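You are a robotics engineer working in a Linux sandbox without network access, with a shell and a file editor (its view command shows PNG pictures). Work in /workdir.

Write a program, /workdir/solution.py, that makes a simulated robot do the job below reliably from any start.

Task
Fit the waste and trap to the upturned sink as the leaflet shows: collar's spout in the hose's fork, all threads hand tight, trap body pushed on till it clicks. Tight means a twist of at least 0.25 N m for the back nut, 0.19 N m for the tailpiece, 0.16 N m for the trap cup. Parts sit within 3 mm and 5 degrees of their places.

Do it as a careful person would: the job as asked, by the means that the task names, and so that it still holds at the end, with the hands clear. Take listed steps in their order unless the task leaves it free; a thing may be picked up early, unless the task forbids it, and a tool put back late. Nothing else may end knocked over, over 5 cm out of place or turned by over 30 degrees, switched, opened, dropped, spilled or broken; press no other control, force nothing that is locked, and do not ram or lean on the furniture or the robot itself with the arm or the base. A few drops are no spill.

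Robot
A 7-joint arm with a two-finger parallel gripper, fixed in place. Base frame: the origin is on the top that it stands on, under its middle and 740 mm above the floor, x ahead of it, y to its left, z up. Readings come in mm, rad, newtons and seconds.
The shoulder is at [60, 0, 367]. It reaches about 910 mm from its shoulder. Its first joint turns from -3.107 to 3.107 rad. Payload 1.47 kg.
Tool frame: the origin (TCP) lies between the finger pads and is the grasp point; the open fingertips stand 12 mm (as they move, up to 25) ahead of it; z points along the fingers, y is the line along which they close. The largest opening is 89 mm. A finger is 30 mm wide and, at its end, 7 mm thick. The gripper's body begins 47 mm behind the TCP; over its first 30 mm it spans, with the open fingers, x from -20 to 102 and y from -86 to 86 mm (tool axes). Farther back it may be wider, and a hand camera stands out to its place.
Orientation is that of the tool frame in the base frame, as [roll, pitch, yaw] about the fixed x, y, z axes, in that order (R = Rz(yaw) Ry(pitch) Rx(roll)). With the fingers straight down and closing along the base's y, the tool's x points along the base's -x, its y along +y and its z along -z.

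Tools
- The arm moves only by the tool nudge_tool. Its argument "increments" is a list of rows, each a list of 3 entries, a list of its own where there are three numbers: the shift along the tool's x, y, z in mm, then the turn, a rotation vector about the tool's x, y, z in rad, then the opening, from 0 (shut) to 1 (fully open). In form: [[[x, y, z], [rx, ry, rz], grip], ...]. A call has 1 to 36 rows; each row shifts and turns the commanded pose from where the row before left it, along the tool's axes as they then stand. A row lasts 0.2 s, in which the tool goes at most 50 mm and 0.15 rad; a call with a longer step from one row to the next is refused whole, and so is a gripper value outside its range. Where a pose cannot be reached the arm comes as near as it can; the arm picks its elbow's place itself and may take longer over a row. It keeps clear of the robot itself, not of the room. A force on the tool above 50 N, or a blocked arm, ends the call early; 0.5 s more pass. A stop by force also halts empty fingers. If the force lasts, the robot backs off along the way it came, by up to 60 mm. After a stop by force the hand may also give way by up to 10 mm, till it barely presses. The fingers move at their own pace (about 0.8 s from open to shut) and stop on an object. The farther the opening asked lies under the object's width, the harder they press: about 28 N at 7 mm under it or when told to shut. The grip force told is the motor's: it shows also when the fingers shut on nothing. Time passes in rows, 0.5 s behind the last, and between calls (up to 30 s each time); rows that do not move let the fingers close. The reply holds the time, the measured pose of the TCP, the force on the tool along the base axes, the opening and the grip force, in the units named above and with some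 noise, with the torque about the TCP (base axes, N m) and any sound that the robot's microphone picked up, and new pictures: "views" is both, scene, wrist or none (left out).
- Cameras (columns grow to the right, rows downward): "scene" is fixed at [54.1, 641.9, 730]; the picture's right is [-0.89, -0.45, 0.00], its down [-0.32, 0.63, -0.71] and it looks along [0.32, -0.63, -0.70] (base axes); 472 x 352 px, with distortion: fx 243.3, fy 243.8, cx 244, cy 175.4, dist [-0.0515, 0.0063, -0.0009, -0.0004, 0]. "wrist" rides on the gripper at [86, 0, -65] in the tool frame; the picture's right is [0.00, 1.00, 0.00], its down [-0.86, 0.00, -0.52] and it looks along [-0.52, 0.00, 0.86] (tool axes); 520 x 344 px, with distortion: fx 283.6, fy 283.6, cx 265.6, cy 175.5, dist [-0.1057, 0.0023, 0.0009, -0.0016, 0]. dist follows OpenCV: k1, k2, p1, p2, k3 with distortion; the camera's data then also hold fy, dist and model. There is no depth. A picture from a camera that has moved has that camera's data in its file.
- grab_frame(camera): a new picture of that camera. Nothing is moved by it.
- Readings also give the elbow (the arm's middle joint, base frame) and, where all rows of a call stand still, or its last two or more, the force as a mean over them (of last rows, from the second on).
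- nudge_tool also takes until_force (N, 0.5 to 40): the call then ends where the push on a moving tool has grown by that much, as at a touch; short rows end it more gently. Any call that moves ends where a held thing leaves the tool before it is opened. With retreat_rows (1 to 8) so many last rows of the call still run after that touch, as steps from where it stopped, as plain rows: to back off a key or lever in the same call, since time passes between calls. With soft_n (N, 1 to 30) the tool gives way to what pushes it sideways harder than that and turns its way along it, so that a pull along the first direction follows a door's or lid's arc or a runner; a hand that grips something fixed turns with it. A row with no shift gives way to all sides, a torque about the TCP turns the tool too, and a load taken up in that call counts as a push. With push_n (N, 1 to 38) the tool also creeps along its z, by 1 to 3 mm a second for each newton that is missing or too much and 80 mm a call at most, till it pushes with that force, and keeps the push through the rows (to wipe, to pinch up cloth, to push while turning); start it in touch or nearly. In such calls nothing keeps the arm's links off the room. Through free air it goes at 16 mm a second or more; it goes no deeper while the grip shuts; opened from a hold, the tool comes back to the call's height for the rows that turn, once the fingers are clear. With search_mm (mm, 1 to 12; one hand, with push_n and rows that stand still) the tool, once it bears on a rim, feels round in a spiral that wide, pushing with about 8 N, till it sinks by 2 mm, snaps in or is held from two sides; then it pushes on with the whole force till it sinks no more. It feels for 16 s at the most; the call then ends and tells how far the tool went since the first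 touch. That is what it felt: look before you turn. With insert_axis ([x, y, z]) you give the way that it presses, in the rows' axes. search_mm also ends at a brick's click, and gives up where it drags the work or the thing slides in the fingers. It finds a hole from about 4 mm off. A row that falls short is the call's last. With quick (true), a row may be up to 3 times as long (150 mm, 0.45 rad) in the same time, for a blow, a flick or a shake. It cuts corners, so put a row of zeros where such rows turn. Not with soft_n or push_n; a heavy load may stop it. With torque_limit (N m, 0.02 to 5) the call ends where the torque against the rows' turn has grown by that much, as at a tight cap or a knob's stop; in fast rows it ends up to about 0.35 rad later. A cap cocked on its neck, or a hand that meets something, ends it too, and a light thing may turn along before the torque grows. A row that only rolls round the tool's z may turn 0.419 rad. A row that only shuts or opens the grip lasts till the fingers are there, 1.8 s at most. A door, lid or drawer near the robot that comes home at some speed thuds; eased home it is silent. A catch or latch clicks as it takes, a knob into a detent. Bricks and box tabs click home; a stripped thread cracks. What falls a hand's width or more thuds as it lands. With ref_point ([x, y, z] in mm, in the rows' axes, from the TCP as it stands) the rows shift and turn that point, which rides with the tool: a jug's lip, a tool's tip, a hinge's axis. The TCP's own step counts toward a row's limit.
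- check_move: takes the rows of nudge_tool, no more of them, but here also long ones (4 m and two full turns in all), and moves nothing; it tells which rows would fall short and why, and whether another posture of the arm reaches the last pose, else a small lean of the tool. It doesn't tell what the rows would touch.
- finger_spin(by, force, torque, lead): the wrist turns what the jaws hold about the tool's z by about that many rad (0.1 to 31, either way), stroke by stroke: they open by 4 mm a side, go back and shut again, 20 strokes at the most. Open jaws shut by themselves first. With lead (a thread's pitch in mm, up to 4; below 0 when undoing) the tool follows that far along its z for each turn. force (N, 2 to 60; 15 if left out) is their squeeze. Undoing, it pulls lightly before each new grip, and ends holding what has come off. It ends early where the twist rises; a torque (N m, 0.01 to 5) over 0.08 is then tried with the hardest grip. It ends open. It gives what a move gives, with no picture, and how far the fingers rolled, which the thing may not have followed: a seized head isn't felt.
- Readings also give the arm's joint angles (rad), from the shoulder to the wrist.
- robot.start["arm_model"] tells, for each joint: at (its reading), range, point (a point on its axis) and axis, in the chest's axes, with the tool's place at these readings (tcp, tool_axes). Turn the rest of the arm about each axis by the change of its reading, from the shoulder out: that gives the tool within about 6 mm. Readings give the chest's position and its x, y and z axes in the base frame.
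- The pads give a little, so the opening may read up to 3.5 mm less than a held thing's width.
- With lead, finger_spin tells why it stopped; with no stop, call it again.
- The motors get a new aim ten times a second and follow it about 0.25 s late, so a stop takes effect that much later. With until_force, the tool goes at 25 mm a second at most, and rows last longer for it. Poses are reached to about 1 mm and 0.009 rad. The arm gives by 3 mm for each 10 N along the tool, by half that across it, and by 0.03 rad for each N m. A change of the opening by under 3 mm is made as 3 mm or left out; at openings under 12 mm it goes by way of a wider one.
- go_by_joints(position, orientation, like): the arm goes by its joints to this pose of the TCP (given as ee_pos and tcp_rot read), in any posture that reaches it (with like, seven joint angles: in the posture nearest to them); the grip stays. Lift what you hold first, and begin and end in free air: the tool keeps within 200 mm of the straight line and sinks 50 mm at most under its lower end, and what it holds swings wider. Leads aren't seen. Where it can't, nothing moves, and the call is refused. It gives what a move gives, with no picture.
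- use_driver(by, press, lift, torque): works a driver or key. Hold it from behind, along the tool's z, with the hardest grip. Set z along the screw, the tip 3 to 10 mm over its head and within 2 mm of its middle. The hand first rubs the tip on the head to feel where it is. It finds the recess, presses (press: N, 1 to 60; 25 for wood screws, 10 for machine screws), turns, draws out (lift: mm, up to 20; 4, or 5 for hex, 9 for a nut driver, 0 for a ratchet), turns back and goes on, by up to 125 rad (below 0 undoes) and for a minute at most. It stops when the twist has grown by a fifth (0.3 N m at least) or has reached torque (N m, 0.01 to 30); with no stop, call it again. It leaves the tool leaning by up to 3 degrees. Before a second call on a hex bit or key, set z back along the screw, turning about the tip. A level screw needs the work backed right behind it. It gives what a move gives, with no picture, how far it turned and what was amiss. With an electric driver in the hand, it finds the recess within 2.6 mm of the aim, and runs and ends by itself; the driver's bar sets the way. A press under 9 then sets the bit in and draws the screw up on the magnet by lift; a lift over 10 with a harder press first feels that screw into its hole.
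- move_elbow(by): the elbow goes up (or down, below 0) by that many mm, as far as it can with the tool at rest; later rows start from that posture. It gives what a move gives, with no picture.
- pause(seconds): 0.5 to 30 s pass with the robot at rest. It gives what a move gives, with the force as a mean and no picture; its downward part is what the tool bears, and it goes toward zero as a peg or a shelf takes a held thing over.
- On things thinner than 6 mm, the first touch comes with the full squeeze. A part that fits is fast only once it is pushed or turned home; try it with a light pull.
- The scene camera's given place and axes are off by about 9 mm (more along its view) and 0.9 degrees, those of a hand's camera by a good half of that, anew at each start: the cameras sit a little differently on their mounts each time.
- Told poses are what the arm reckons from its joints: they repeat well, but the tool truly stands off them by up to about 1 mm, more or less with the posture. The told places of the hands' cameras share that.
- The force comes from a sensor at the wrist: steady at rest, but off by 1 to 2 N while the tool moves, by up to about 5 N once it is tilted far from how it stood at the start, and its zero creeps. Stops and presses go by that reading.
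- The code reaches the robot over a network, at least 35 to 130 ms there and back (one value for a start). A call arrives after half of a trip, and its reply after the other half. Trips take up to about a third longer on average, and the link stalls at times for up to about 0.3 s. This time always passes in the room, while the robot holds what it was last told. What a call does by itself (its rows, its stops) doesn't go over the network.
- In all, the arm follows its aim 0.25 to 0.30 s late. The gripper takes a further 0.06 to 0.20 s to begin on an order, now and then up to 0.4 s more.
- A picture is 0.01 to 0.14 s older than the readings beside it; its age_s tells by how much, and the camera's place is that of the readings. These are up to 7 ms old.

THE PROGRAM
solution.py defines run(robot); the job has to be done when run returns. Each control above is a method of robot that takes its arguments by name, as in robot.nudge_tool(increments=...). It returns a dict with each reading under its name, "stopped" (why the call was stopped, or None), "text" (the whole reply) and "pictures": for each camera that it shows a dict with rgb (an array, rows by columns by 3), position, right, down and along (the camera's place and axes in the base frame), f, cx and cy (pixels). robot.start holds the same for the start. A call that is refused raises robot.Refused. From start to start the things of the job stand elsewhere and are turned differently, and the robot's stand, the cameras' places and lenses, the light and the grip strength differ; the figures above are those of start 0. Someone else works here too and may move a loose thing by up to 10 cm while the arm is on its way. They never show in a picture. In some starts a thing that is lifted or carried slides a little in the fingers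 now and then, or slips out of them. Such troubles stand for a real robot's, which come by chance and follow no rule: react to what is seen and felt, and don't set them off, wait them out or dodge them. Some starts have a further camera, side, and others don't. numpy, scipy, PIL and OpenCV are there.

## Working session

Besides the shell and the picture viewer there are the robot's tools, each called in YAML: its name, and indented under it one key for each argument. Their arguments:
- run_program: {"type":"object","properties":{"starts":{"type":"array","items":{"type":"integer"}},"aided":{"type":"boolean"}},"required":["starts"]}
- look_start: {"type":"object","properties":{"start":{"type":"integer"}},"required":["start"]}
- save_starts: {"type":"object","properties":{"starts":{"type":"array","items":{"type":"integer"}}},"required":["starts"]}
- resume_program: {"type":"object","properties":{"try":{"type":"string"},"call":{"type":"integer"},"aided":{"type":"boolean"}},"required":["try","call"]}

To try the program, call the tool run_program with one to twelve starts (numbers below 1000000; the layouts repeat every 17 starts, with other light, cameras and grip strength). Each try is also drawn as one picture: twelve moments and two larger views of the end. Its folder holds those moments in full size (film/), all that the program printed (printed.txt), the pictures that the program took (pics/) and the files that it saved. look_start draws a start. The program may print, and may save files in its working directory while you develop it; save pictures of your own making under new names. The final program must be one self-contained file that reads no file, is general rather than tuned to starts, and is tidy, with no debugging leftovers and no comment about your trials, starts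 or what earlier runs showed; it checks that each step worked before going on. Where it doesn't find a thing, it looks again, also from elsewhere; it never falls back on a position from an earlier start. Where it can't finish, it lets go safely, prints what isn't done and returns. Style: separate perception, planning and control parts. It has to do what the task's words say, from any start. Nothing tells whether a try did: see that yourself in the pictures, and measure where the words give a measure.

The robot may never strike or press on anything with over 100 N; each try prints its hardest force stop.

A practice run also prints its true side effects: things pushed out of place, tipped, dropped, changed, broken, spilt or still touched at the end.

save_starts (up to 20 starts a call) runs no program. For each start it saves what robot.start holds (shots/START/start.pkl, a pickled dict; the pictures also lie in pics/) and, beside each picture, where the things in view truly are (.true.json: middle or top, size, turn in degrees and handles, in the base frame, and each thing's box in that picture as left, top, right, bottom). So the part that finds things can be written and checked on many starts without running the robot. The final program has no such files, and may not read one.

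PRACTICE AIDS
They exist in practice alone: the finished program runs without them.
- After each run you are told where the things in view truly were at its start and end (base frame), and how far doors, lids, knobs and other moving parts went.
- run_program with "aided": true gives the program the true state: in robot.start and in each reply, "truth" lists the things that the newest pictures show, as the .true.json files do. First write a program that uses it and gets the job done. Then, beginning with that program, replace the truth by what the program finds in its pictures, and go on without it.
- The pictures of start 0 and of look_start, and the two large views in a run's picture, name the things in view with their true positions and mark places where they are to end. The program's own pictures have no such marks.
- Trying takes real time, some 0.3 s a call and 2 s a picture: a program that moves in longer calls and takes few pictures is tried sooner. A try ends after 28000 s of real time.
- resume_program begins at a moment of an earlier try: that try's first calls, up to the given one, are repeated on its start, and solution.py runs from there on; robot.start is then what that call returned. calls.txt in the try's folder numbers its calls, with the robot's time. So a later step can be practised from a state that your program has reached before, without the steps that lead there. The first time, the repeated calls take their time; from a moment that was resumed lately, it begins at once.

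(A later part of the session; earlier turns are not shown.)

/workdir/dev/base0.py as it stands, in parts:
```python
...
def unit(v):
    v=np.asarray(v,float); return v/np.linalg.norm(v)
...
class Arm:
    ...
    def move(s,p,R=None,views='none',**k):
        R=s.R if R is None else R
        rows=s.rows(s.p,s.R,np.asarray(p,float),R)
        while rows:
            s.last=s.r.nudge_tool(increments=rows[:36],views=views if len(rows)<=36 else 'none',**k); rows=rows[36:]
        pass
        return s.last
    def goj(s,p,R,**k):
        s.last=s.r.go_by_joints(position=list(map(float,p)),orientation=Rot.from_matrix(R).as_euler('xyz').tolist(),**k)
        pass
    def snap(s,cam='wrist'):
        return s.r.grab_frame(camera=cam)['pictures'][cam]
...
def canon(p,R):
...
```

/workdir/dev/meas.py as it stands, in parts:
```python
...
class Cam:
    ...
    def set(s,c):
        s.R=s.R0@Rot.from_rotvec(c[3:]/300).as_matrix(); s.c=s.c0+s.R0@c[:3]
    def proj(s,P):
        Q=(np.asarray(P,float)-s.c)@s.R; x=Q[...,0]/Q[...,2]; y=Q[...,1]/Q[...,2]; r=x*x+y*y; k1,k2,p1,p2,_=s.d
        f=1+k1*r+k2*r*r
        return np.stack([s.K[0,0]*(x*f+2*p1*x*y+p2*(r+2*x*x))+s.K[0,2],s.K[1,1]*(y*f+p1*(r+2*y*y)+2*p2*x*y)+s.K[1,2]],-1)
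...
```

View /workdir/v/a.png

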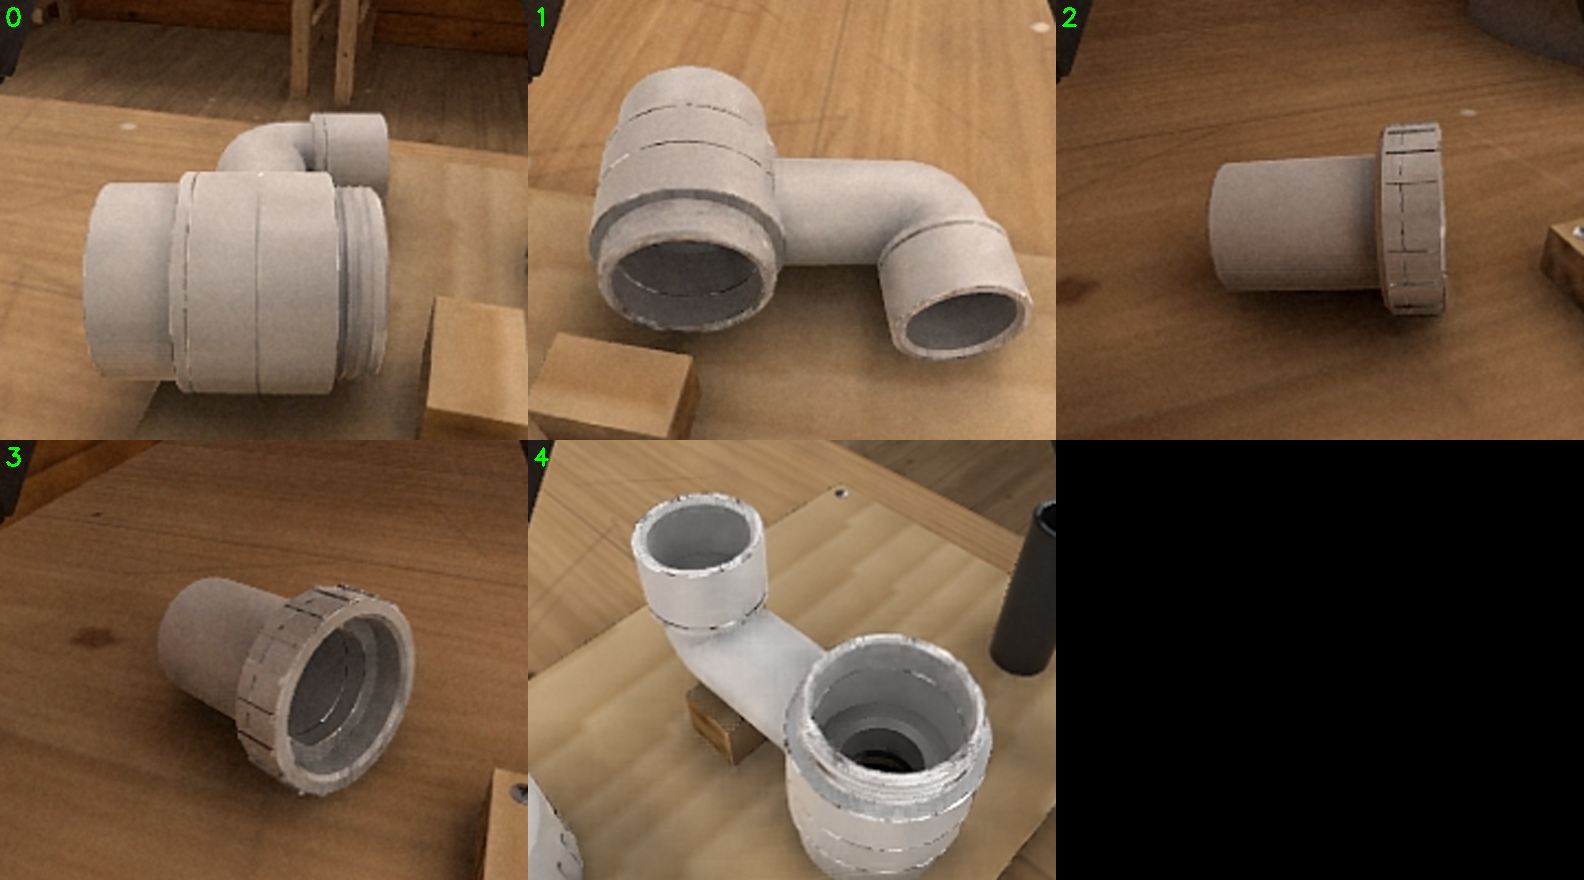

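```bash
cd /workdir/dev; cat > fitdim.py <<'E'
from meas import *
import sys
Z=np.array([0,0,1.]);X=np.array([1.,0,0])
def calib(V,x0):
    """sink-based hand-eye for a data set"""
    C=[Cam(v['pic']) for v in V if v['name'] in('sink','waste')]
    x=np.r_[np.zeros(6),x0]
    def feats(x):
        o=np.r_[x[6:8],0]; a=np.radians(x[8]); U=np.array([np.cos(a),np.sin(a),0]);W=np.array([-np.sin(a),np.cos(a),0])
        P=[];T=[];S=[]
        t=np.linspace(0,2*np.pi,40,endpoint=False); n=np.outer(np.cos(t),U)+np.outer(np.sin(t),W)
        P.append(o+Z*197.3+16.85*n);T.append(n);S.append(np.ones(40))
        for (u0,u1,v0,v1),z,sg in (((-135.15,-64.85,-55.15,55.15),133,1),):
            s=np.linspace(.1,.9,10)
            for uu,n in((u0,-U),(u1,U)): P.append(o+Z*z+U*uu+np.outer(v0+(v1-v0)*s,W));T.append(np.tile(n,(10,1)));S.append(np.full(10,sg))
            for vv,n in((v0,-W),(v1,W)): P.append(o+Z*z+W*vv+np.outer(u0+(u1-u0)*s,U));T.append(np.tile(n,(10,1)));S.append(np.full(10,sg))
        return np.vstack(P),np.vstack(T),np.concatenate(S)
    for rng in (14,8,5,3,2,2):
        P,N,S=feats(x); obs=[]
        for c in C:
            c.set(x[:6]); u=c.proj(P); t=c.proj(P+np.cross([0,0,1],N)*.1)-u; t/=np.linalg.norm(t,axis=1)[:,None]
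            n=np.c_[t[:,1],-t[:,0]]; n*=np.sign(((c.proj(P+N*.1)-u)*n).sum(1))[:,None]
            s=np.arange(-rng-1,rng+1.01,.25); q=u[:,None]+s[None,:,None]*n[:,None]
            I=map_coordinates(cv2.GaussianBlur(c.g,(0,0),.7),[q[...,1],q[...,0]],order=1); D=(I[:,4:]-I[:,:-4])*S[:,None]; sm=s[2:-2]
            k=D.argmax(1); w=np.clip(D-0.5*D.max(1)[:,None],0,None)*(np.abs(sm[None]-sm[k][:,None])<2); off=(w*sm).sum(1)/(w.sum(1)+1e-9)
            ok=(D.max(1)>10)&(u[:,0]>5)&(u[:,0]<515)&(u[:,1]>5)&(u[:,1]<339)&(np.abs(off)<rng)&((u[:,1]<225)|(np.abs(u[:,0]-265)<110))
            obs.append((ok,u+off[:,None]*n,n))
        def res(x):
            P,_,_=feats(x); r=[]
            for c,(ok,q,n) in zip(C,obs):
                c.set(x[:6]); r.append(((c.proj(P[ok])-q[ok])*n[ok]).sum(1))
            return np.concatenate(r)
        x=least_squares(res,x,loss='cauchy',f_scale=rng/5).x
    print('calib',x,np.median(np.abs(res(x)))); return x[:6]
def tube(ri,ro,h0,h1,o=(0,0,0),a=Z,rims=1): return (np.array(o,float),np.array(a,float),ri,ro,h0,h1,rims)
def blocked(tubes,c,P,m=0.5):
    d=P-c; L=np.linalg.norm(d,axis=1); d=d/L[:,None]; out=np.zeros(len(P),bool)
    for o,a,ri,ro,h0,h1,_ in tubes:
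        e=c-o; ea=e@a; da=d@a; da=np.where(abs(da)<1e-9,1e-9,da)
        t0=(h0+m*_-ea)/da;t1=(h1-m*_-ea)/da; lo=np.minimum(t0,t1);hi=np.minimum(np.maximum(t0,t1),L)
        A=1-da*da+1e-12;B=d@e-ea*da;Cc=e@e-ea*ea; tm=-B/A; r2=Cc-B*B/A
        h=np.sqrt(np.maximum((ro-m)**2-r2,0)/A); lo=np.maximum(lo,tm-h);hi=np.minimum(hi,tm+h)
        g=np.sqrt(np.maximum((ri+m)**2-r2,0)/A)*(ri>0)
        out|=(hi>lo)&((lo<tm-g)|(hi>tm+g))
    return out
def contour(tubes,c):
    P=[];T=[]
    for o,a,ri,ro,h0,h1,rims in tubes:
        u=np.cross(a,[0,1,0]);u/=np.linalg.norm(u);v=np.cross(a,u)
        t=np.linspace(0,2*np.pi,48,endpoint=False); n=np.outer(np.cos(t),u)+np.outer(np.sin(t),v)
        if rims:
          for r in (ri,ro):
            if r>0:
                for h in (h0,h1): P.append(o+a*h+r*n);T.append(np.cross(a,n))
        e=c-o; e-=a*(e@a); D=np.linalg.norm(e); e/=D; w=np.cross(a,e); k=min(ro/D,1)
        hs=h0+(h1-h0)*(np.linspace(.1,.9,10) if rims else np.array([.3,.7]))
        for s in(-1,1): P.append(o+np.outer(hs,a)+ro*(k*e+s*np.sqrt(1-k*k)*w));T.append(np.tile(a,(len(hs),1)))
    return np.vstack(P),np.vstack(T)
def fit(name,mk,d0,sets,rngs=(4,3,2,1.5,1.5),fixed=()):
    # sets: list of (cams,R0,t0)
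    keys=[k for k in d0 if k not in fixed]; x=np.r_[[d0[k] for k in keys],np.zeros(6*len(sets))]; x0=x.copy()
    def un(x):
        d=dict(d0); d.update(zip(keys,x)); ps=[]
        for i,(cams,R0,t0) in enumerate(sets):
            y=x[len(keys)+6*i:][:6]; ps.append((Rot.from_rotvec(y[3:]/30).as_matrix()@R0,t0+y[:3]))
        return mk(**d),ps
    for rng in rngs:
        tubes,ps=un(x); obs=[]
        for (cams,_,_),(R,t) in zip(sets,ps):
            for c in cams:
                cl=R.T@(c.c-t); P,T=contour(tubes,cl); vis=~blocked(tubes,cl,P)
                u=c.proj(P@R.T+t); tt=c.proj((P+.1*T)@R.T+t)-u; tt/=np.linalg.norm(tt,axis=1)[:,None]; n=np.c_[tt[:,1],-tt[:,0]]
                s=np.arange(-rng-1,rng+1.01,.25); q=u[:,None]+s[None,:,None]*n[:,None]
                im=cv2.GaussianBlur(c.pic['rgb'].astype(np.float32),(0,0),.8)
                I=np.stack([map_coordinates(im[...,k],[q[...,1],q[...,0]],order=1) for k in range(3)],-1)
                D=np.linalg.norm(I[:,4:]-I[:,:-4],axis=2); sm=s[2:-2]; k=D.argmax(1)
                w=np.clip(D-0.7*D.max(1)[:,None],0,None)*(np.abs(sm[None]-sm[k][:,None])<1.5); off=(w*sm).sum(1)/(w.sum(1)+1e-9)
                ok=vis&(D.max(1)>8)&(k>0)&(k<len(sm)-1)
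                obs.append((ok,u+off[:,None]*n,n,vis))
        def res(x):
            tubes,ps=un(x); r=[(x-x0)*.1]; j=0
            for (cams,_,_),(R,t) in zip(sets,ps):
                for c in cams:
                    ok,q,n,_=obs[j]; j+=1
                    P,_=contour(tubes,R.T@(c.c-t)); r.append(((c.proj(P[ok]@R.T+t)-q[ok])*n[ok]).sum(1))
            return np.concatenate(r)
        x=least_squares(res,x,loss='cauchy',f_scale=max(.5,rng/4),max_nfev=15).x
    tubes,ps=un(x)
    print(name,{k:round(float(v),1) for k,v in zip(keys,x)},'res %.2f'%np.median(np.abs(res(x))),[(t.round(1),R[:,2].round(3),R[:,0].round(3)) for R,t in ps])
    ims=[];j=0
    for (cams,_,_),(R,t) in zip(sets,ps):
        for c in cams:
            P,_=contour(tubes,R.T@(c.c-t)); u=c.proj(P[obs[j][3]]@R.T+t); j+=1
            m=(u.min(0)+u.max(0))/2; h=(u.max(0)-u.min(0)).max()/2+8; S=250/h
            im=cv2.warpAffine(c.pic['rgb'][...,::-1],np.array([[-S,0,250+S*m[0]],[0,-S,250+S*m[1]]]),(500,500),flags=cv2.INTER_CUBIC)
            for p in 250-(u-m)*S: cv2.circle(im,tuple(map(int,np.round(p))),1,(0,255,0),-1)
            ims.append(im)
    return ims
def save(ims,fn,cols=4):
    while len(ims)%cols: ims.append(ims[0]*0)
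    cv2.imwrite(fn,np.vstack([np.hstack(ims[i:i+cols]) for i in range(0,len(ims),cols)]))
def Rz(d): return Rot.from_euler('z',d,degrees=True).as_matrix()
E
cat > m3.py <<'E'
from fitdim import *
V=pickle.load(open('../runs/006_start35/views.pkl','rb')); c35=calib(V,[340,260,90])
cs=lambda V,n,c:[Cam(v['pic'],c) for v in V if v['name']==n]
ring=lambda ri,ro,h:[tube(ri,ro,0,h)]
I=np.eye(3);A=np.array; ims=[]
ims+=fit('seal',ring,dict(ri=22.5,ro=29,h=8),[(cs(V,'seal',c35),Rot.from_euler('x',10,degrees=True).as_matrix(),A([344,-80.3,23.]))],rngs=(8,5,3,2,1.5))[:1]
ims+=fit('washer',ring,dict(ri=22.5,ro=29,h=4),[(cs(V,'washer',c35),I,A([451,-43,26.]))],fixed=('ro',))
ims+=fit('nut',ring,dict(ri=22,ro=28,h=14),[(cs(V,'nut',c35),I,A([263,-51,18.]))],fixed=('h',))
ims+=fit('collar',lambda ri,ro,h,rs,L,zs:[tube(ri,ro,0,h),tube(0,rs,27,L,(0,0,zs),X)],dict(ri=23,ro=29,h=22,rs=9,L=56,zs=11),[(cs(V,'collar',c35),Rz(-116),A([500,-169,18.])-Rz(-116)@[13.5,0,0])])[:2]
ims+=fit('tail',lambda ri,ro,rn,hn,h:[tube(ri,ro,hn,h),tube(ri,rn,0,hn)],dict(ri=17,ro=20,rn=27,hn=14,h=66),[(cs(V,'tail',c35),I,A([389,-215,0.]))])[:2]
ims+=fit('cup',lambda ro,h:[tube(0,ro,0,h)],dict(ro=28.5,h=47),[(cs(V,'cup',c35),I,A([257,633,18.]))])
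save(ims,'../v/a.png')
E
python3 m3.py
```

```text
calib [  1.79   2.63   4.92   0.98   0.8    3.13 339.29 260.48  90.07] 0.1359224816515805
seal {'ri': 22.5, 'ro': 29.0, 'h': 6.4} res 0.13 [(array([343.6, -79.3,  23.7]), array([-0.03, -0.18,  0.98]), array([ 1.  , -0.01,  0.03]))]
washer {'ri': 23.6, 'h': 3.7} res 0.16 [(array([450.8, -41.6,  26.1]), array([0., 0., 1.]), array([ 1.  ,  0.01, -0.  ]))]
nut {'ri': 25.5, 'ro': 31.8} res 0.21 [(array([262.7, -41.5,  11.7]), array([0.  , 0.01, 1.  ]), array([ 0.99, -0.14,  0.  ]))]Traceback (most recent call last):
  File "/workdir/dev/m3.py", line 9, in <module>
    ims+=fit('collar',lambda ri,ro,h,rs,L,zs:[tube(ri,ro,0,h),tube(0,rs,27,L,(0,0,zs),X)],dict(ri=23,ro=29,h=22,rs=9,L=56,zs=11),[(cs(V,'collar',c35),Rz(-116),A([500,-169,18.])-Rz(-116)@[13.5,0,0])])[:2]
         ~~~^^^^^^^^^^^^^^^^^^^^^^^^^^^^^^^^^^^^^^^^^^^^^^^^^^^^^^^^^^^^^^^^^^^^^^^^^^^^^^^^^^^^^^^^^^^^^^^^^^^^^^^^^^^^^^^^^^^^^^^^^^^^^^^^^^^^^^^^^^^^^^^^^^^^^^^^^^^^^^^^^^^^^^^^^^^^^^^^^^^^^^^^^^^
  File "/workdir/dev/fitdim.py", line 87, in fit
    x=least_squares(res,x,loss='cauchy',f_scale=max(.5,rng/4),max_nfev=15).x
      ~~~~~~~~~~~~~^^^^^^^^^^^^^^^^^^^^^^^^^^^^^^^^^^^^^^^^^^^^^^^^^^^^^^^
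    return func(*args, **kwargs)
    result = trf(vector_fun.fun, vector_fun.jac, x0, f0, J0, lb, ub, ftol, xtol,
                 gtol, max_nfev, x_scale, loss_function, tr_solver,
                 tr_options.copy(), verbose, callback=callback_wrapped)
    return trf_no_bounds(
        fun, jac, x0, f0, J0, ftol, xtol, gtol, max_nfev, x_scale,
        loss_function, tr_solver, tr_options, verbose, callback=callback)
    f_new = fun(x_new)
    self._update_fun()
    ~~~~~~~~~~~~~~~~^^
    self.f = self.fun_wrapped(xp_copy(self.x))
             ~~~~~~~~~~~~~~~~^^^^^^^^^^^^^^^^^
    return np.atleast_1d(self.fun(x))
                         ~~~~~~~~^^^
    return self.f(x, *self.args, **self.kwargs)
           ~~~~~~^^^^^^^^^^^^^^^^^^^^^^^^^^^^^^
  File "/workdir/dev/fitdim.py", line 85, in res
    P,_=contour(tubes,R.T@(c.c-t)); r.append(((c.proj(P[ok]@R.T+t)-q[ok])*n[ok]).sum(1))
                                                      ~^^^^
IndexError: boolean index did not match indexed array along axis 0; size of axis is 232 but size of corresponding boolean axis is 328
```

View /workdir/v/a.png

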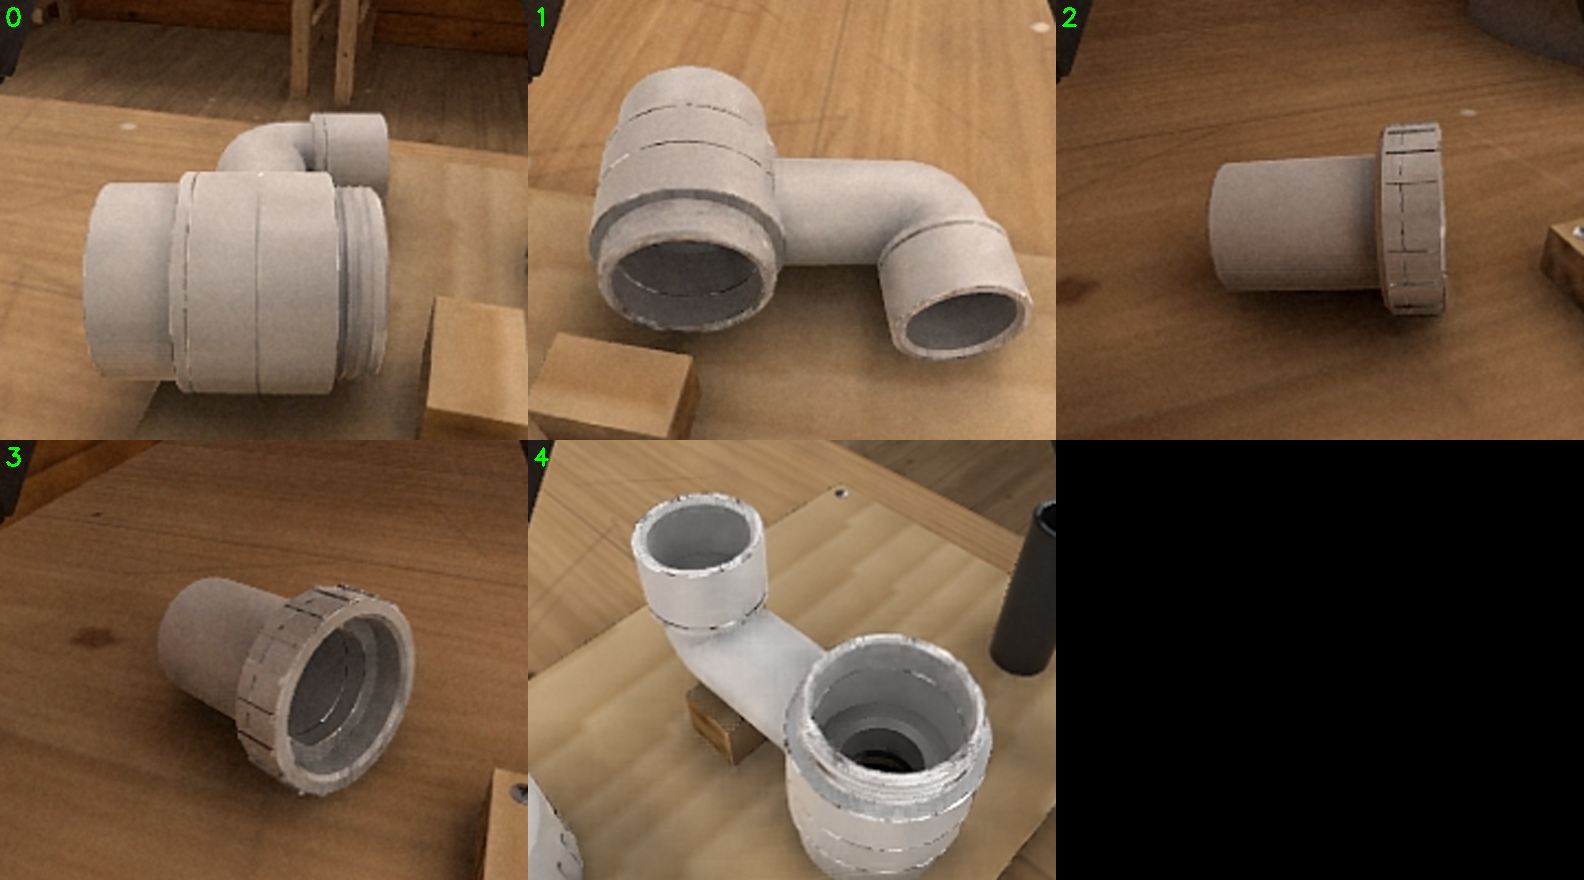

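```bash
cd /workdir/dev; sed -i "s/r=\[(x-x0)\*.1\]/r=[(x-x0)*.3]/; s/x=least_squares(res,x,loss='cauchy',f_scale=max(.5,rng\/4),max_nfev=15).x/x=least_squares(res,x,loss='cauchy',f_scale=max(.5,rng\/4),max_nfev=15,bounds=(x0-7,x0+7)).x/" fitdim.py
cat > m3.py <<'E'
from fitdim import *
V=pickle.load(open('../runs/006_start35/views.pkl','rb')); c35=calib(V,[340,260,90])
V2=pickle.load(open('../runs/007_start35/views.pkl','rb'))
V13=pickle.load(open('../runs/007_start13/views.pkl','rb')); c13=calib(V13,[340,210,90])
cs=lambda V,n,c:[Cam(v['pic'],c) for v in V if v['name']==n]
ring=lambda ri,ro,h:[tube(ri,ro,0,h)]
I=np.eye(3);A=np.array; ims=[]
ims+=fit('nut',ring,dict(ri=22,ro=28,h=14),[(cs(V,'nut',c35)+cs(V,'sink',c35)[:1],I,A([263,-50,18.]))],fixed=('h',))[:1]
ims+=fit('collar',lambda ri,ro,h,rs,L,zs:[tube(ri,ro,0,h),tube(0,rs,27,L,(0,0,zs),X)],dict(ri=23,ro=29,h=22,rs=9,L=56,zs=11),[(cs(V,'collar',c35),Rz(-116),A([500,-169,18.])-Rz(-116)@[13.5,0,0])])[:1]
c=cs(V13,'tail',c13)
ims+=fit('tail',lambda ri,ro,rn,hn,h:[tube(ri,ro,hn,h),tube(ri,rn,0,hn)],dict(ri=17,ro=20,rn=27,hn=14,h=66),[(cs(V,'tail',c35),I,A([389,-215,0.]))])[:1]
ims+=fit('cup',lambda ro,h:[tube(0,ro,0,h)],dict(ro=28.5,h=47),[(cs(V,'cup',c35)+cs(V,'body',c35),I,A([257,633,18.]))])[:1]
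def body(rs,hs,rc,hc,rt,rti,h,za,ra,xo,ro,roi,ho0,ho1,rb):
    T=[tube(20.3,rs,0,hs),tube(rti,rc,hs,hc),tube(rti,rt,hc,h),tube(0,ra,25,xo-rb,(0,0,za),X,0),tube(roi,ro,ho0,ho1,(xo,0,0))]
    for t in np.radians([15,45,75]):
        T.append(tube(0,ra,-rb*.27,rb*.27,(xo-rb+rb*np.sin(t),0,za+rb-rb*np.cos(t)),(np.cos(t),0,np.sin(t)),0))
    return T
cb=cs(V13,'body',c13)
Rl=Rz(15)@Rot.from_euler('x',90,degrees=True).as_matrix()
ims+=fit('body',body,dict(rs=25.5,hs=25,rc=29,hc=70,rt=24.5,rti=20,h=84,za=42,ra=16,xo=79,ro=20,roi=16,ho0=60,ho1=84,rb=18),
  [(cs(V,'body',c35)+cs(V2,'body',c35),Rz(90),A([365,560,18.])),(cb,Rl,A([406,637,43.])-Rl@[35,0,42])],rngs=(10,7,5,3,2,1.5))
save(ims,'../v/a.png')
E
python3 m3.py 2>&1 | tail -12 | cut -c1-600
```

```text
calib [  1.79   2.63   4.92   0.98   0.8    3.13 339.29 260.48  90.07] 0.1359224816515805
calib [ -5.31  -2.4    1.71  -3.32   9.07 -15.43 340.3  211.57  93.58] 0.13574694045579605
nut {'ri': 24.0, 'ro': 29.6} res 0.31 [(array([262.6, -50.7,  18.3]), array([ 0.  , -0.01,  1.  ]), array([ 0.97,  0.23, -0.  ]))]
collar {'ri': 22.8, 'ro': 28.8, 'h': 21.5, 'rs': 8.0, 'L': 55.3, 'zs': 11.0} res 0.41 [(array([ 505.6, -156.3,   18.4]), array([-0.01, -0.  ,  1.  ]), array([-0.45, -0.9 , -0.  ]))]
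tail {'ri': 17.0, 'ro': 18.5, 'rn': 27.5, 'hn': 14.0, 'h': 65.4} res 0.55 [(array([ 388.3, -214.4,    1.3]), array([0., 0., 1.]), array([ 1.  , -0.01, -0.  ]))]
cup {'ro': 29.1, 'h': 47.1} res 0.27 [(array([256.4, 633.2,  18.6]), array([-0.02,  0.  ,  1.  ]), array([1.  , 0.  , 0.02]))]
body {'rs': 24.8, 'hs': 28.5, 'rc': 29.3, 'hc': 77.0, 'rt': 22.6, 'rti': 22.7, 'h': 77.0, 'za': 46.0, 'ra': 17.4, 'xo': 76.6, 'ro': 18.9, 'roi': 18.8, 'ho0': 65.9, 'ho1': 91.0, 'rb': 11.5} res 0.48 [(array([364.2, 560.3,  12.9]), array([-0.,  0.,  1.]), array([-0.,  1., -0.])), (array([359.4, 674.9,  46. ]), array([ 0.3 , -0.95,  0.01]), array([ 0.95,  0.29, -0.07]))]
```

View /workdir/v/a.png

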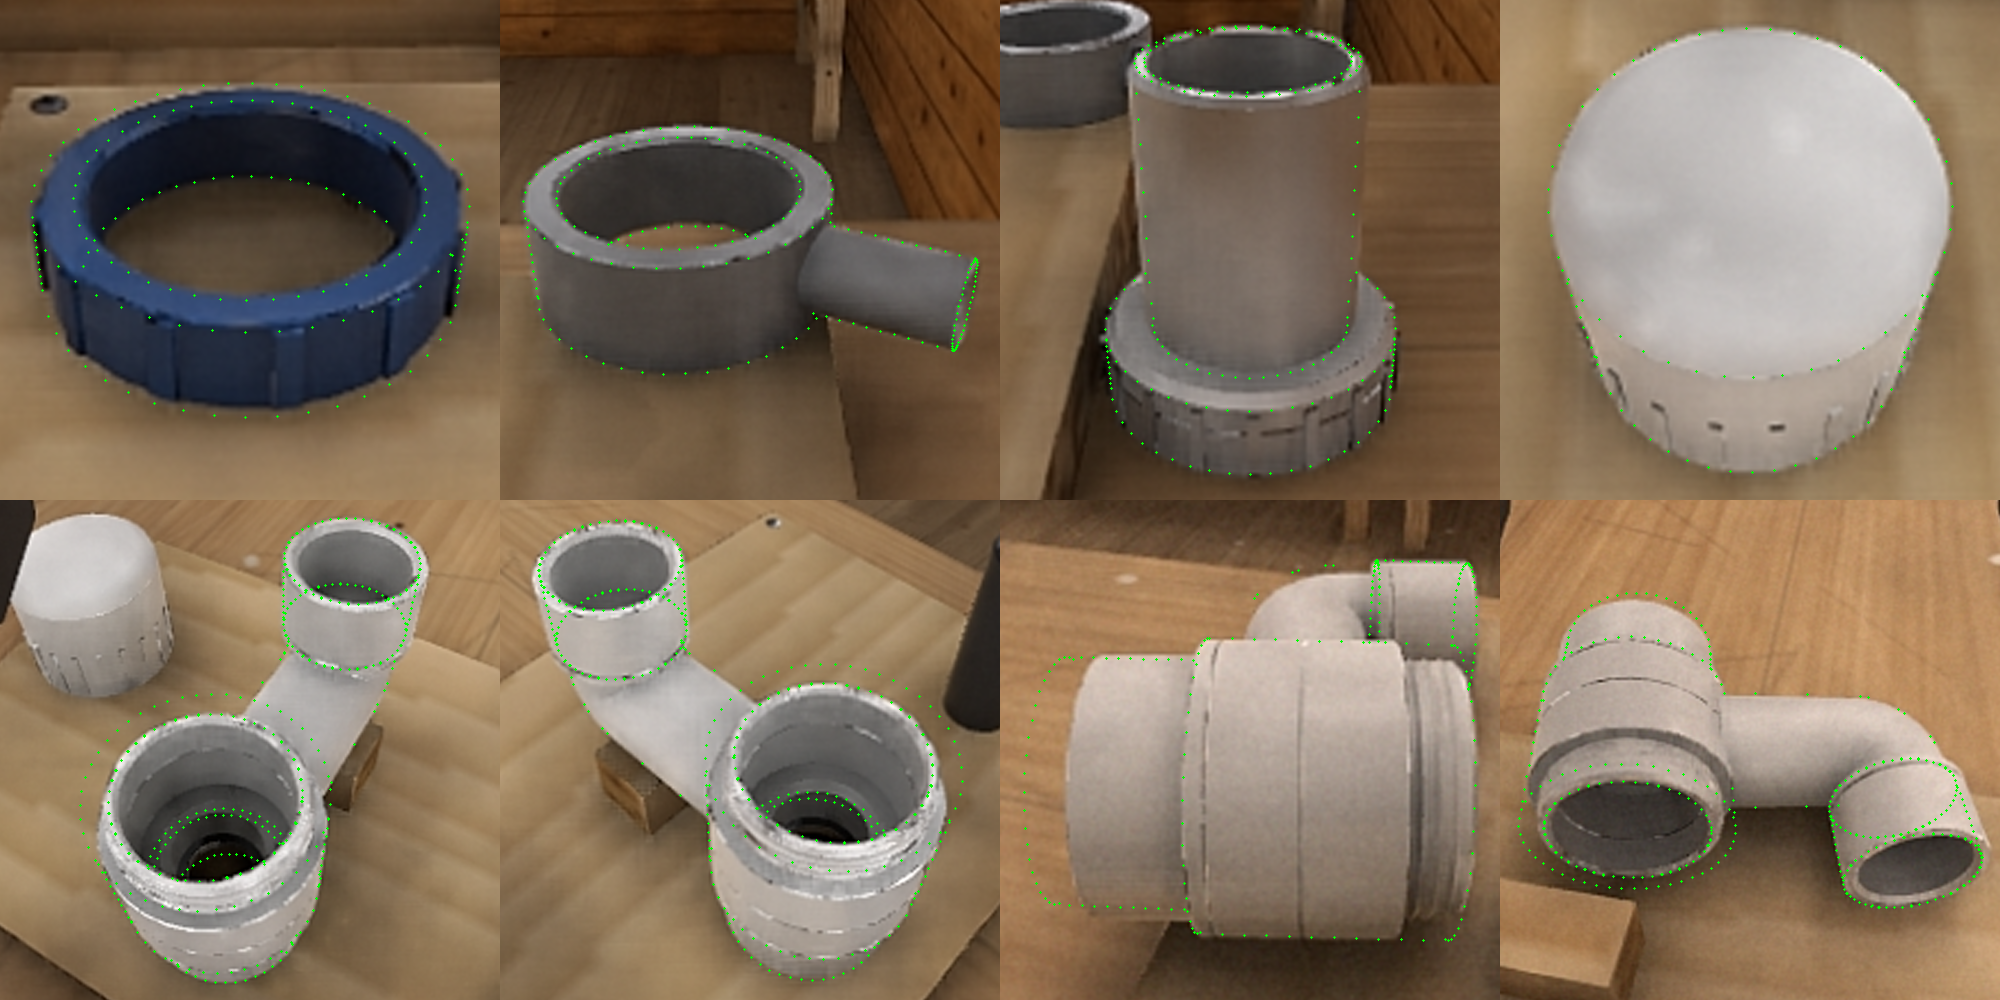

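```bash
cd /workdir/dev; sed -i "s/            P,_,_=feats(x); r=\[\]/            P,_,_=feats(x); r=[x[:6]*.15]/" fitdim.py
cat > m3.py <<'E'
from fitdim import *
V=pickle.load(open('../runs/006_start35/views.pkl','rb')); c35=calib(V,[340,260,90])
V2=pickle.load(open('../runs/007_start35/views.pkl','rb'))
V13=pickle.load(open('../runs/007_start13/views.pkl','rb')); c13=calib(V13,[340,210,90])
cs=lambda V,n,c:[Cam(v['pic'],c) for v in V if v['name']==n]
ring=lambda ri,ro,h:[tube(ri,ro,0,h)]
I=np.eye(3);A=np.array; ims=[]
def body(rs,hs,rc,hc,rt,rti,h,za,ra,xo,ro,roi,ho0,ho1,rb):
    T=[tube(20.3,rs,0,hs),tube(rti,rc,hs,hc),tube(rti,rt,hc,h),tube(0,ra,25,xo-rb,(0,0,za),X,0),tube(roi,ro,ho0,ho1,(xo,0,0))]
    for t in np.radians([15,45,75]):
        T.append(tube(0,ra,-rb*.27,rb*.27,(xo-rb+rb*np.sin(t),0,za+rb-rb*np.cos(t)),(np.cos(t),0,np.sin(t)),0))
    return T
cb=cs(V13,'body',c13)
Rl=Rz(15)@Rot.from_euler('x',90,degrees=True).as_matrix()
d=dict(rs=25.6,hs=21.5,rc=29,hc=62,rt=24.8,rti=20.5,h=74,za=40,ra=16,xo=78,ro=21,roi=17,ho0=60,ho1=84,rb=20)
S=[(cs(V,'body',c35)+cs(V2,'body',c35),Rz(90),A([365,560,18.])),(cb,Rl,A([406,637,43.])-Rl@[35,0,42])]
ims+=fit('body',body,d,S,rngs=(6,4,3,2,1.5),fixed=list(d))
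fit('body',body,d,S,rngs=(2,1.5,1.5),fixed=('rc','rti','roi','ho1'))
c=cs(V13,'tail',c13); Rt=Rot.from_rotvec(np.cross(Z,[np.cos(np.radians(70)),np.sin(np.radians(70)),0])*np.radians(98)).as_matrix()
ims+=fit('tail',lambda ri,ro,rn,hn,h:[tube(ri,ro,hn,h),tube(21.3,rn,0,hn)],dict(ri=17.3,ro=20,rn=27.2,hn=14,h=66),[(cs(V,'tail',c35),I,A([389,-215,0.]))],rngs=(2,1.5),fixed=('ri','ro','h'))[:1]
W=cs(V,'waste',c35)
ims+=fit('waste',lambda r,h0,h1,rb,hb:[tube(0,r,h0,h1),tube(0,rb,hb-1,hb)],dict(r=20.8,h0=137,h1=195,rb=40,hb=137),[(W,I,A([339.3,260.5,0.]))],rngs=(3,2,1.5))[1:4]
save(ims,'../v/a.png')
E
python3 m3.py 2>&1 | tail -12 | cut -c1-600
```

```text
calib [  1.79   2.63   4.92   0.98   0.81   3.12 339.29 260.48  90.07] 0.13577669603387127
calib [  2.09  -2.44   1.61  -3.22   0.52  -1.01 340.35 211.56  90.37] 0.13614726671438684
body {} res 0.60 [(array([364.3, 560.9,  16.3]), array([ 0.  , -0.01,  1.  ]), array([-0.01,  1.  ,  0.01])), (array([360.4, 670.2,  48.5]), array([ 0.28, -0.96, -0.03]), array([ 0.95,  0.28, -0.1 ]))]
body {'rs': 25.5, 'hs': 23.3, 'hc': 62.2, 'rt': 24.8, 'h': 77.2, 'za': 40.9, 'ra': 17.1, 'xo': 78.8, 'ro': 20.5, 'ho0': 62.3, 'rb': 17.4} res 0.51 [(array([364.5, 560.9,  16.1]), array([-0.  , -0.01,  1.  ]), array([0.  , 1.  , 0.01])), (array([359.9, 670.1,  47.9]), array([ 0.26, -0.96, -0.04]), array([ 0.96,  0.26, -0.06]))]
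tail {'rn': 27.6, 'hn': 14.6} res 0.50 [(array([ 388.6, -214.4,    0.5]), array([-0., -0.,  1.]), array([1.  , 0.01, 0.  ]))]
waste {'r': 21.6, 'h0': 137.7, 'h1': 194.6, 'rb': 43.9, 'hb': 137.5} res 0.30 [(array([339.6, 259.7,   0.8]), array([-0.  ,  0.01,  1.  ]), array([1.  , 0.03, 0.  ]))]
```

View /workdir/v/a.png

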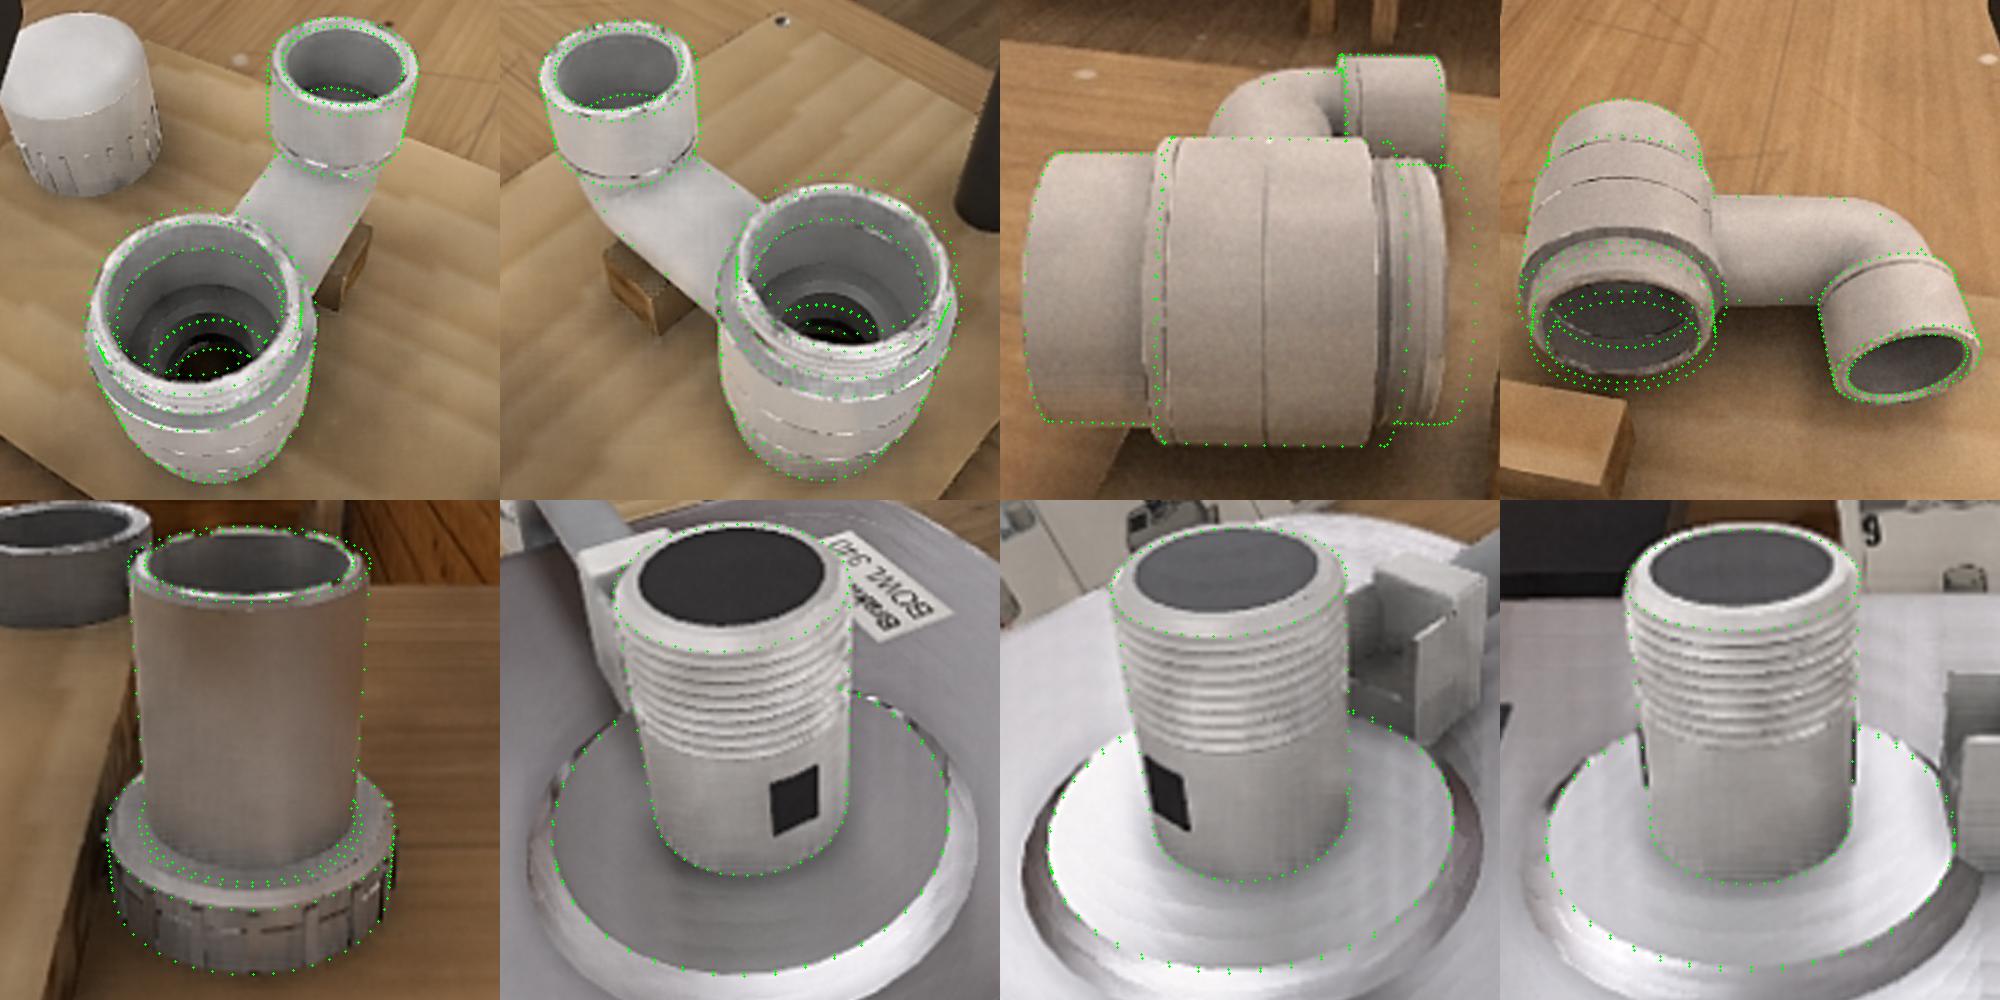

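```bash
cd /workdir
cat > dev/exp_lib.py <<'E'
def down(yaw):
    # tool x points to azimuth yaw (deg), z down
    a=np.radians(yaw); x=np.array([np.cos(a),np.sin(a),0]); z=np.array([0,0,-1.]); return np.c_[x,np.cross(z,x),z]
def tip(w): return 12+np.sqrt(55**2-(35.465-(89-w)/2)**2)-42.04
def st(a,tag,extra=True):
    L=a.last; t=L['text'].split('\n')
    keep=[l for l in t if not l.startswith(('clock','ee_pos','tcp_rot','ft_force','torque:','width','gripper_force','joint','elbow','chest'))]
    print(tag,np.round(a.p,1),'F',L['ft_force'],'T',L['torque'],'w',L['width'],L['gripper_force'],L['stopped'] or '','|'.join(keep))
def tr(a,name):
    r=a.r.grab_frame(camera='scene')
    for t in r['truth']:
        if t['name']==name: print('   truth',name,t['centre'],t['yaw'],t['tilt'])
def grip(a,w):
    a.g=max(0,min(1,w/89)); a.last=a.r.nudge_tool(increments=[[[0,0,0],[0,0,0],a.g]],views='none')
def over(a,xy,yaw,z=300,goj=True):
    p=np.r_[xy,z]; R=down(yaw)
    if a.p[2]<z-5: a.move(np.r_[a.p[:2],z])
    a.goj(p,R,like=canon(p,R).tolist())
def exact(a,p,R):
    a.move(p,R)
def lower(a,dz,f,step=3,**k):
    n=int(np.ceil(abs(dz)/step)); v=a.R.T@np.array([0,0,-dz/n])
    a.last=a.r.nudge_tool(increments=[[v.tolist(),[0,0,0],a.g]]*n,until_force=f,views='none',**k)
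W=np.array([339.4,260.3])
E
cat dev/base0.py dev/exp_lib.py > solution.py; cat >> solution.py <<'E'
def run(robot):
    a=Arm(robot)
    # seal
    over(a,[343.6,-79.8],90); grip(a,76)
    n=unit([-0.02,-0.18,0.98]); z=-n; x=unit(np.array([0,1,0])-z*z[1]); R=np.c_[x,np.cross(z,x),z]
    z=-n; y=unit(np.cross(z,[0,1,0])); R=np.c_[np.cross(y,z),y,z]
    c=np.array([343.6,-80.2,27.2]); p=c+n*(tip(58)-2)
    a.move(p+n*40,R); a.move(p,R); st(a,'at'); 
    for i in range(3):
        a.last=robot.nudge_tool(increments=[[[0,0,0],[0,0,0],a.g]],views='none'); st(a,'zero')
    grip(a,56); st(a,'g56'); a.snap(); grip(a,50); st(a,'g50'); a.snap(); grip(a,0); st(a,'g0'); a.snap(); grip(a,54); st(a,'g54')
    a.move(p+[0,0,60],R); st(a,'lift'); a.snap(); tr(a,'waste seal')
    over(a,W,270,z=260); st(a,'over'); a.snap(); tr(a,'waste seal')
    a.move(np.r_[W,228],down(270)); a.snap(); lower(a,75,5); st(a,'low'); a.snap(); tr(a,'waste seal')
    grip(a,75); a.move(np.r_[W,260]); a.snap(); tr(a,'waste seal')
E
```

```text
(no output)
```

run_program:
  starts: [35]
  aided: true

```text
start 35: the program ran to its end; ended at 33 s after 30 calls; force stops 0; side effects: none; picture: runs/008_start35/film.png
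truly, at the start (base frame, mm): waste seal middle [344.0, -81.0, 27.0], turned 93.0 degrees; overflow collar middle [500.0, -169.0, 29.0], turned -116.0 degrees; fibre washer middle [451.0, -43.0, 28.0], turned 93.0 degrees; dip tube middle [468.0, 564.0, 54.0], turned 96.0 degrees; back nut middle [263.0, -51.0, 25.0], turned 8.0 degrees; tailpiece middle [389.0, -215.0, 33.0], turned 1.0 degrees; trap body middle [365.0, 595.0, 60.0], turned 90.0 degrees; trap cup middle [257.0, 633.0, 44.0], turned 97.0 degrees
truly, at the end (base frame, mm): overflow collar middle [500.0, -169.0, 29.0], turned -116.0 degrees; fibre washer middle [451.0, -43.0, 28.0], turned 93.0 degrees; dip tube middle [468.0, 564.0, 54.0], turned 96.0 degrees; tailpiece middle [389.0, -215.0, 33.0], turned 1.0 degrees; trap body middle [365.0, 595.0, 60.0], turned 90.0 degrees; trap cup middle [257.0, 633.0, 44.0], turned 97.0 degrees
at [343.1 -84.1  46.6] F [0.2, 0.0, 0.3] T [-0.02, 0.01, 0.02] w 76.2 0.0  
zero [342.8 -84.   46.7] F [0.2, 0.2, 0.0] T [-0.04, 0.01, 0.02] w 76.2 0.1  mean force: [-0.06, 0.14, 0.06]
zero [342.8 -84.   46.7] F [0.0, 0.1, 0.0] T [-0.02, -0.01, 0.01] w 76.2 0.0  mean force: [-0.05, 0.13, 0.07]
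zero [342.8 -84.   46.7] F [0.1, 0.2, -0.1] T [-0.02, 0.0, 0.01] w 76.2 0.0  mean force: [-0.07, 0.14, 0.06]
g56 [342.8 -84.   46.6] F [-0.2, 0.3, -0.1] T [-0.06, -0.03, 0.01] w 56.3 1.2  mean force: [-0.06, 0.14, 0.07]
g50 [342.7 -84.   46.6] F [-0.1, 0.3, 0.0] T [-0.05, -0.03, 0.01] w 49.9 1.3  mean force: [-0.12, 0.16, 0.29]
g0 [342.7 -84.1  47. ] F [-0.6, 0.0, 1.8] T [0.0, 0.01, 0.01] w 27.5 28.2  mean force: [-0.3, 0.12, 0.84]
g54 [342.5 -83.9  45.9] F [-0.1, 0.1, -0.1] T [-0.02, -0.03, 0.0] w 54.4 1.0  mean force: [-0.21, 0.1, 0.85]
lift [343.1 -83.7 106.1] F [0.3, 0.0, 0.3] T [0.0, 0.04, 0.01] w 53.8 0.1  
   truth waste seal [356.0, -68.0, 33.0] 128.0 23
over [339.9 260.4 259.9] F [-0.3, -0.1, 0.1] T [0.01, -0.05, 0.0] w 53.8 0.0  
low [339.1 260.6 160.3] F [-0.4, -0.1, 1.1] T [0.0, -0.03, 0.01] w 53.8 0.0 stopped in row 25: the force on the tool changed by as much as was asked; the commanded pose now lies on the row's line, as far along as the tool got stopped in row 25: the force on the tool changed by as much as was asked; the commanded pose now lies on the row's line, as far along as the tool got
   truth waste seal [355.0, -65.0, 26.0] 124.0 9
```

```bash
cd /workdir; cat > dev/pics.py <<'E'
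import sys,glob,cv2,numpy as np
# pics.py run cols scale [indices]  -> v/a.png of wrist pictures
run=glob.glob(f'/workdir/runs/{sys.argv[1]}*')[0]; cols=int(sys.argv[2]); s=float(sys.argv[3])
fs=sorted(glob.glob(run+'/pics/*wrist.png'))
idx=eval(sys.argv[4]) if len(sys.argv)>4 else range(1,len(fs))
crop=eval(sys.argv[5]) if len(sys.argv)>5 else None
ims=[]
for i in idx:
    im=cv2.imread(fs[i])
    if crop: im=im[crop[1]:crop[3],crop[0]:crop[2]]
    im=cv2.resize(im,None,fx=s,fy=s,interpolation=cv2.INTER_CUBIC if s>1 else cv2.INTER_AREA); cv2.putText(im,fs[i].split('/')[-1][:3],(5,20),0,.6,(0,255,0),2); ims.append(im)
while len(ims)%cols: ims.append(ims[0]*0)
cv2.imwrite('/workdir/v/a.png',np.vstack([np.hstack(ims[i:i+cols]) for i in range(0,len(ims),cols)])); print(len(fs))
E
python3 dev/pics.py 008 3 0.9 "[1,2,3,4,6,7]"
```

```text
9
```

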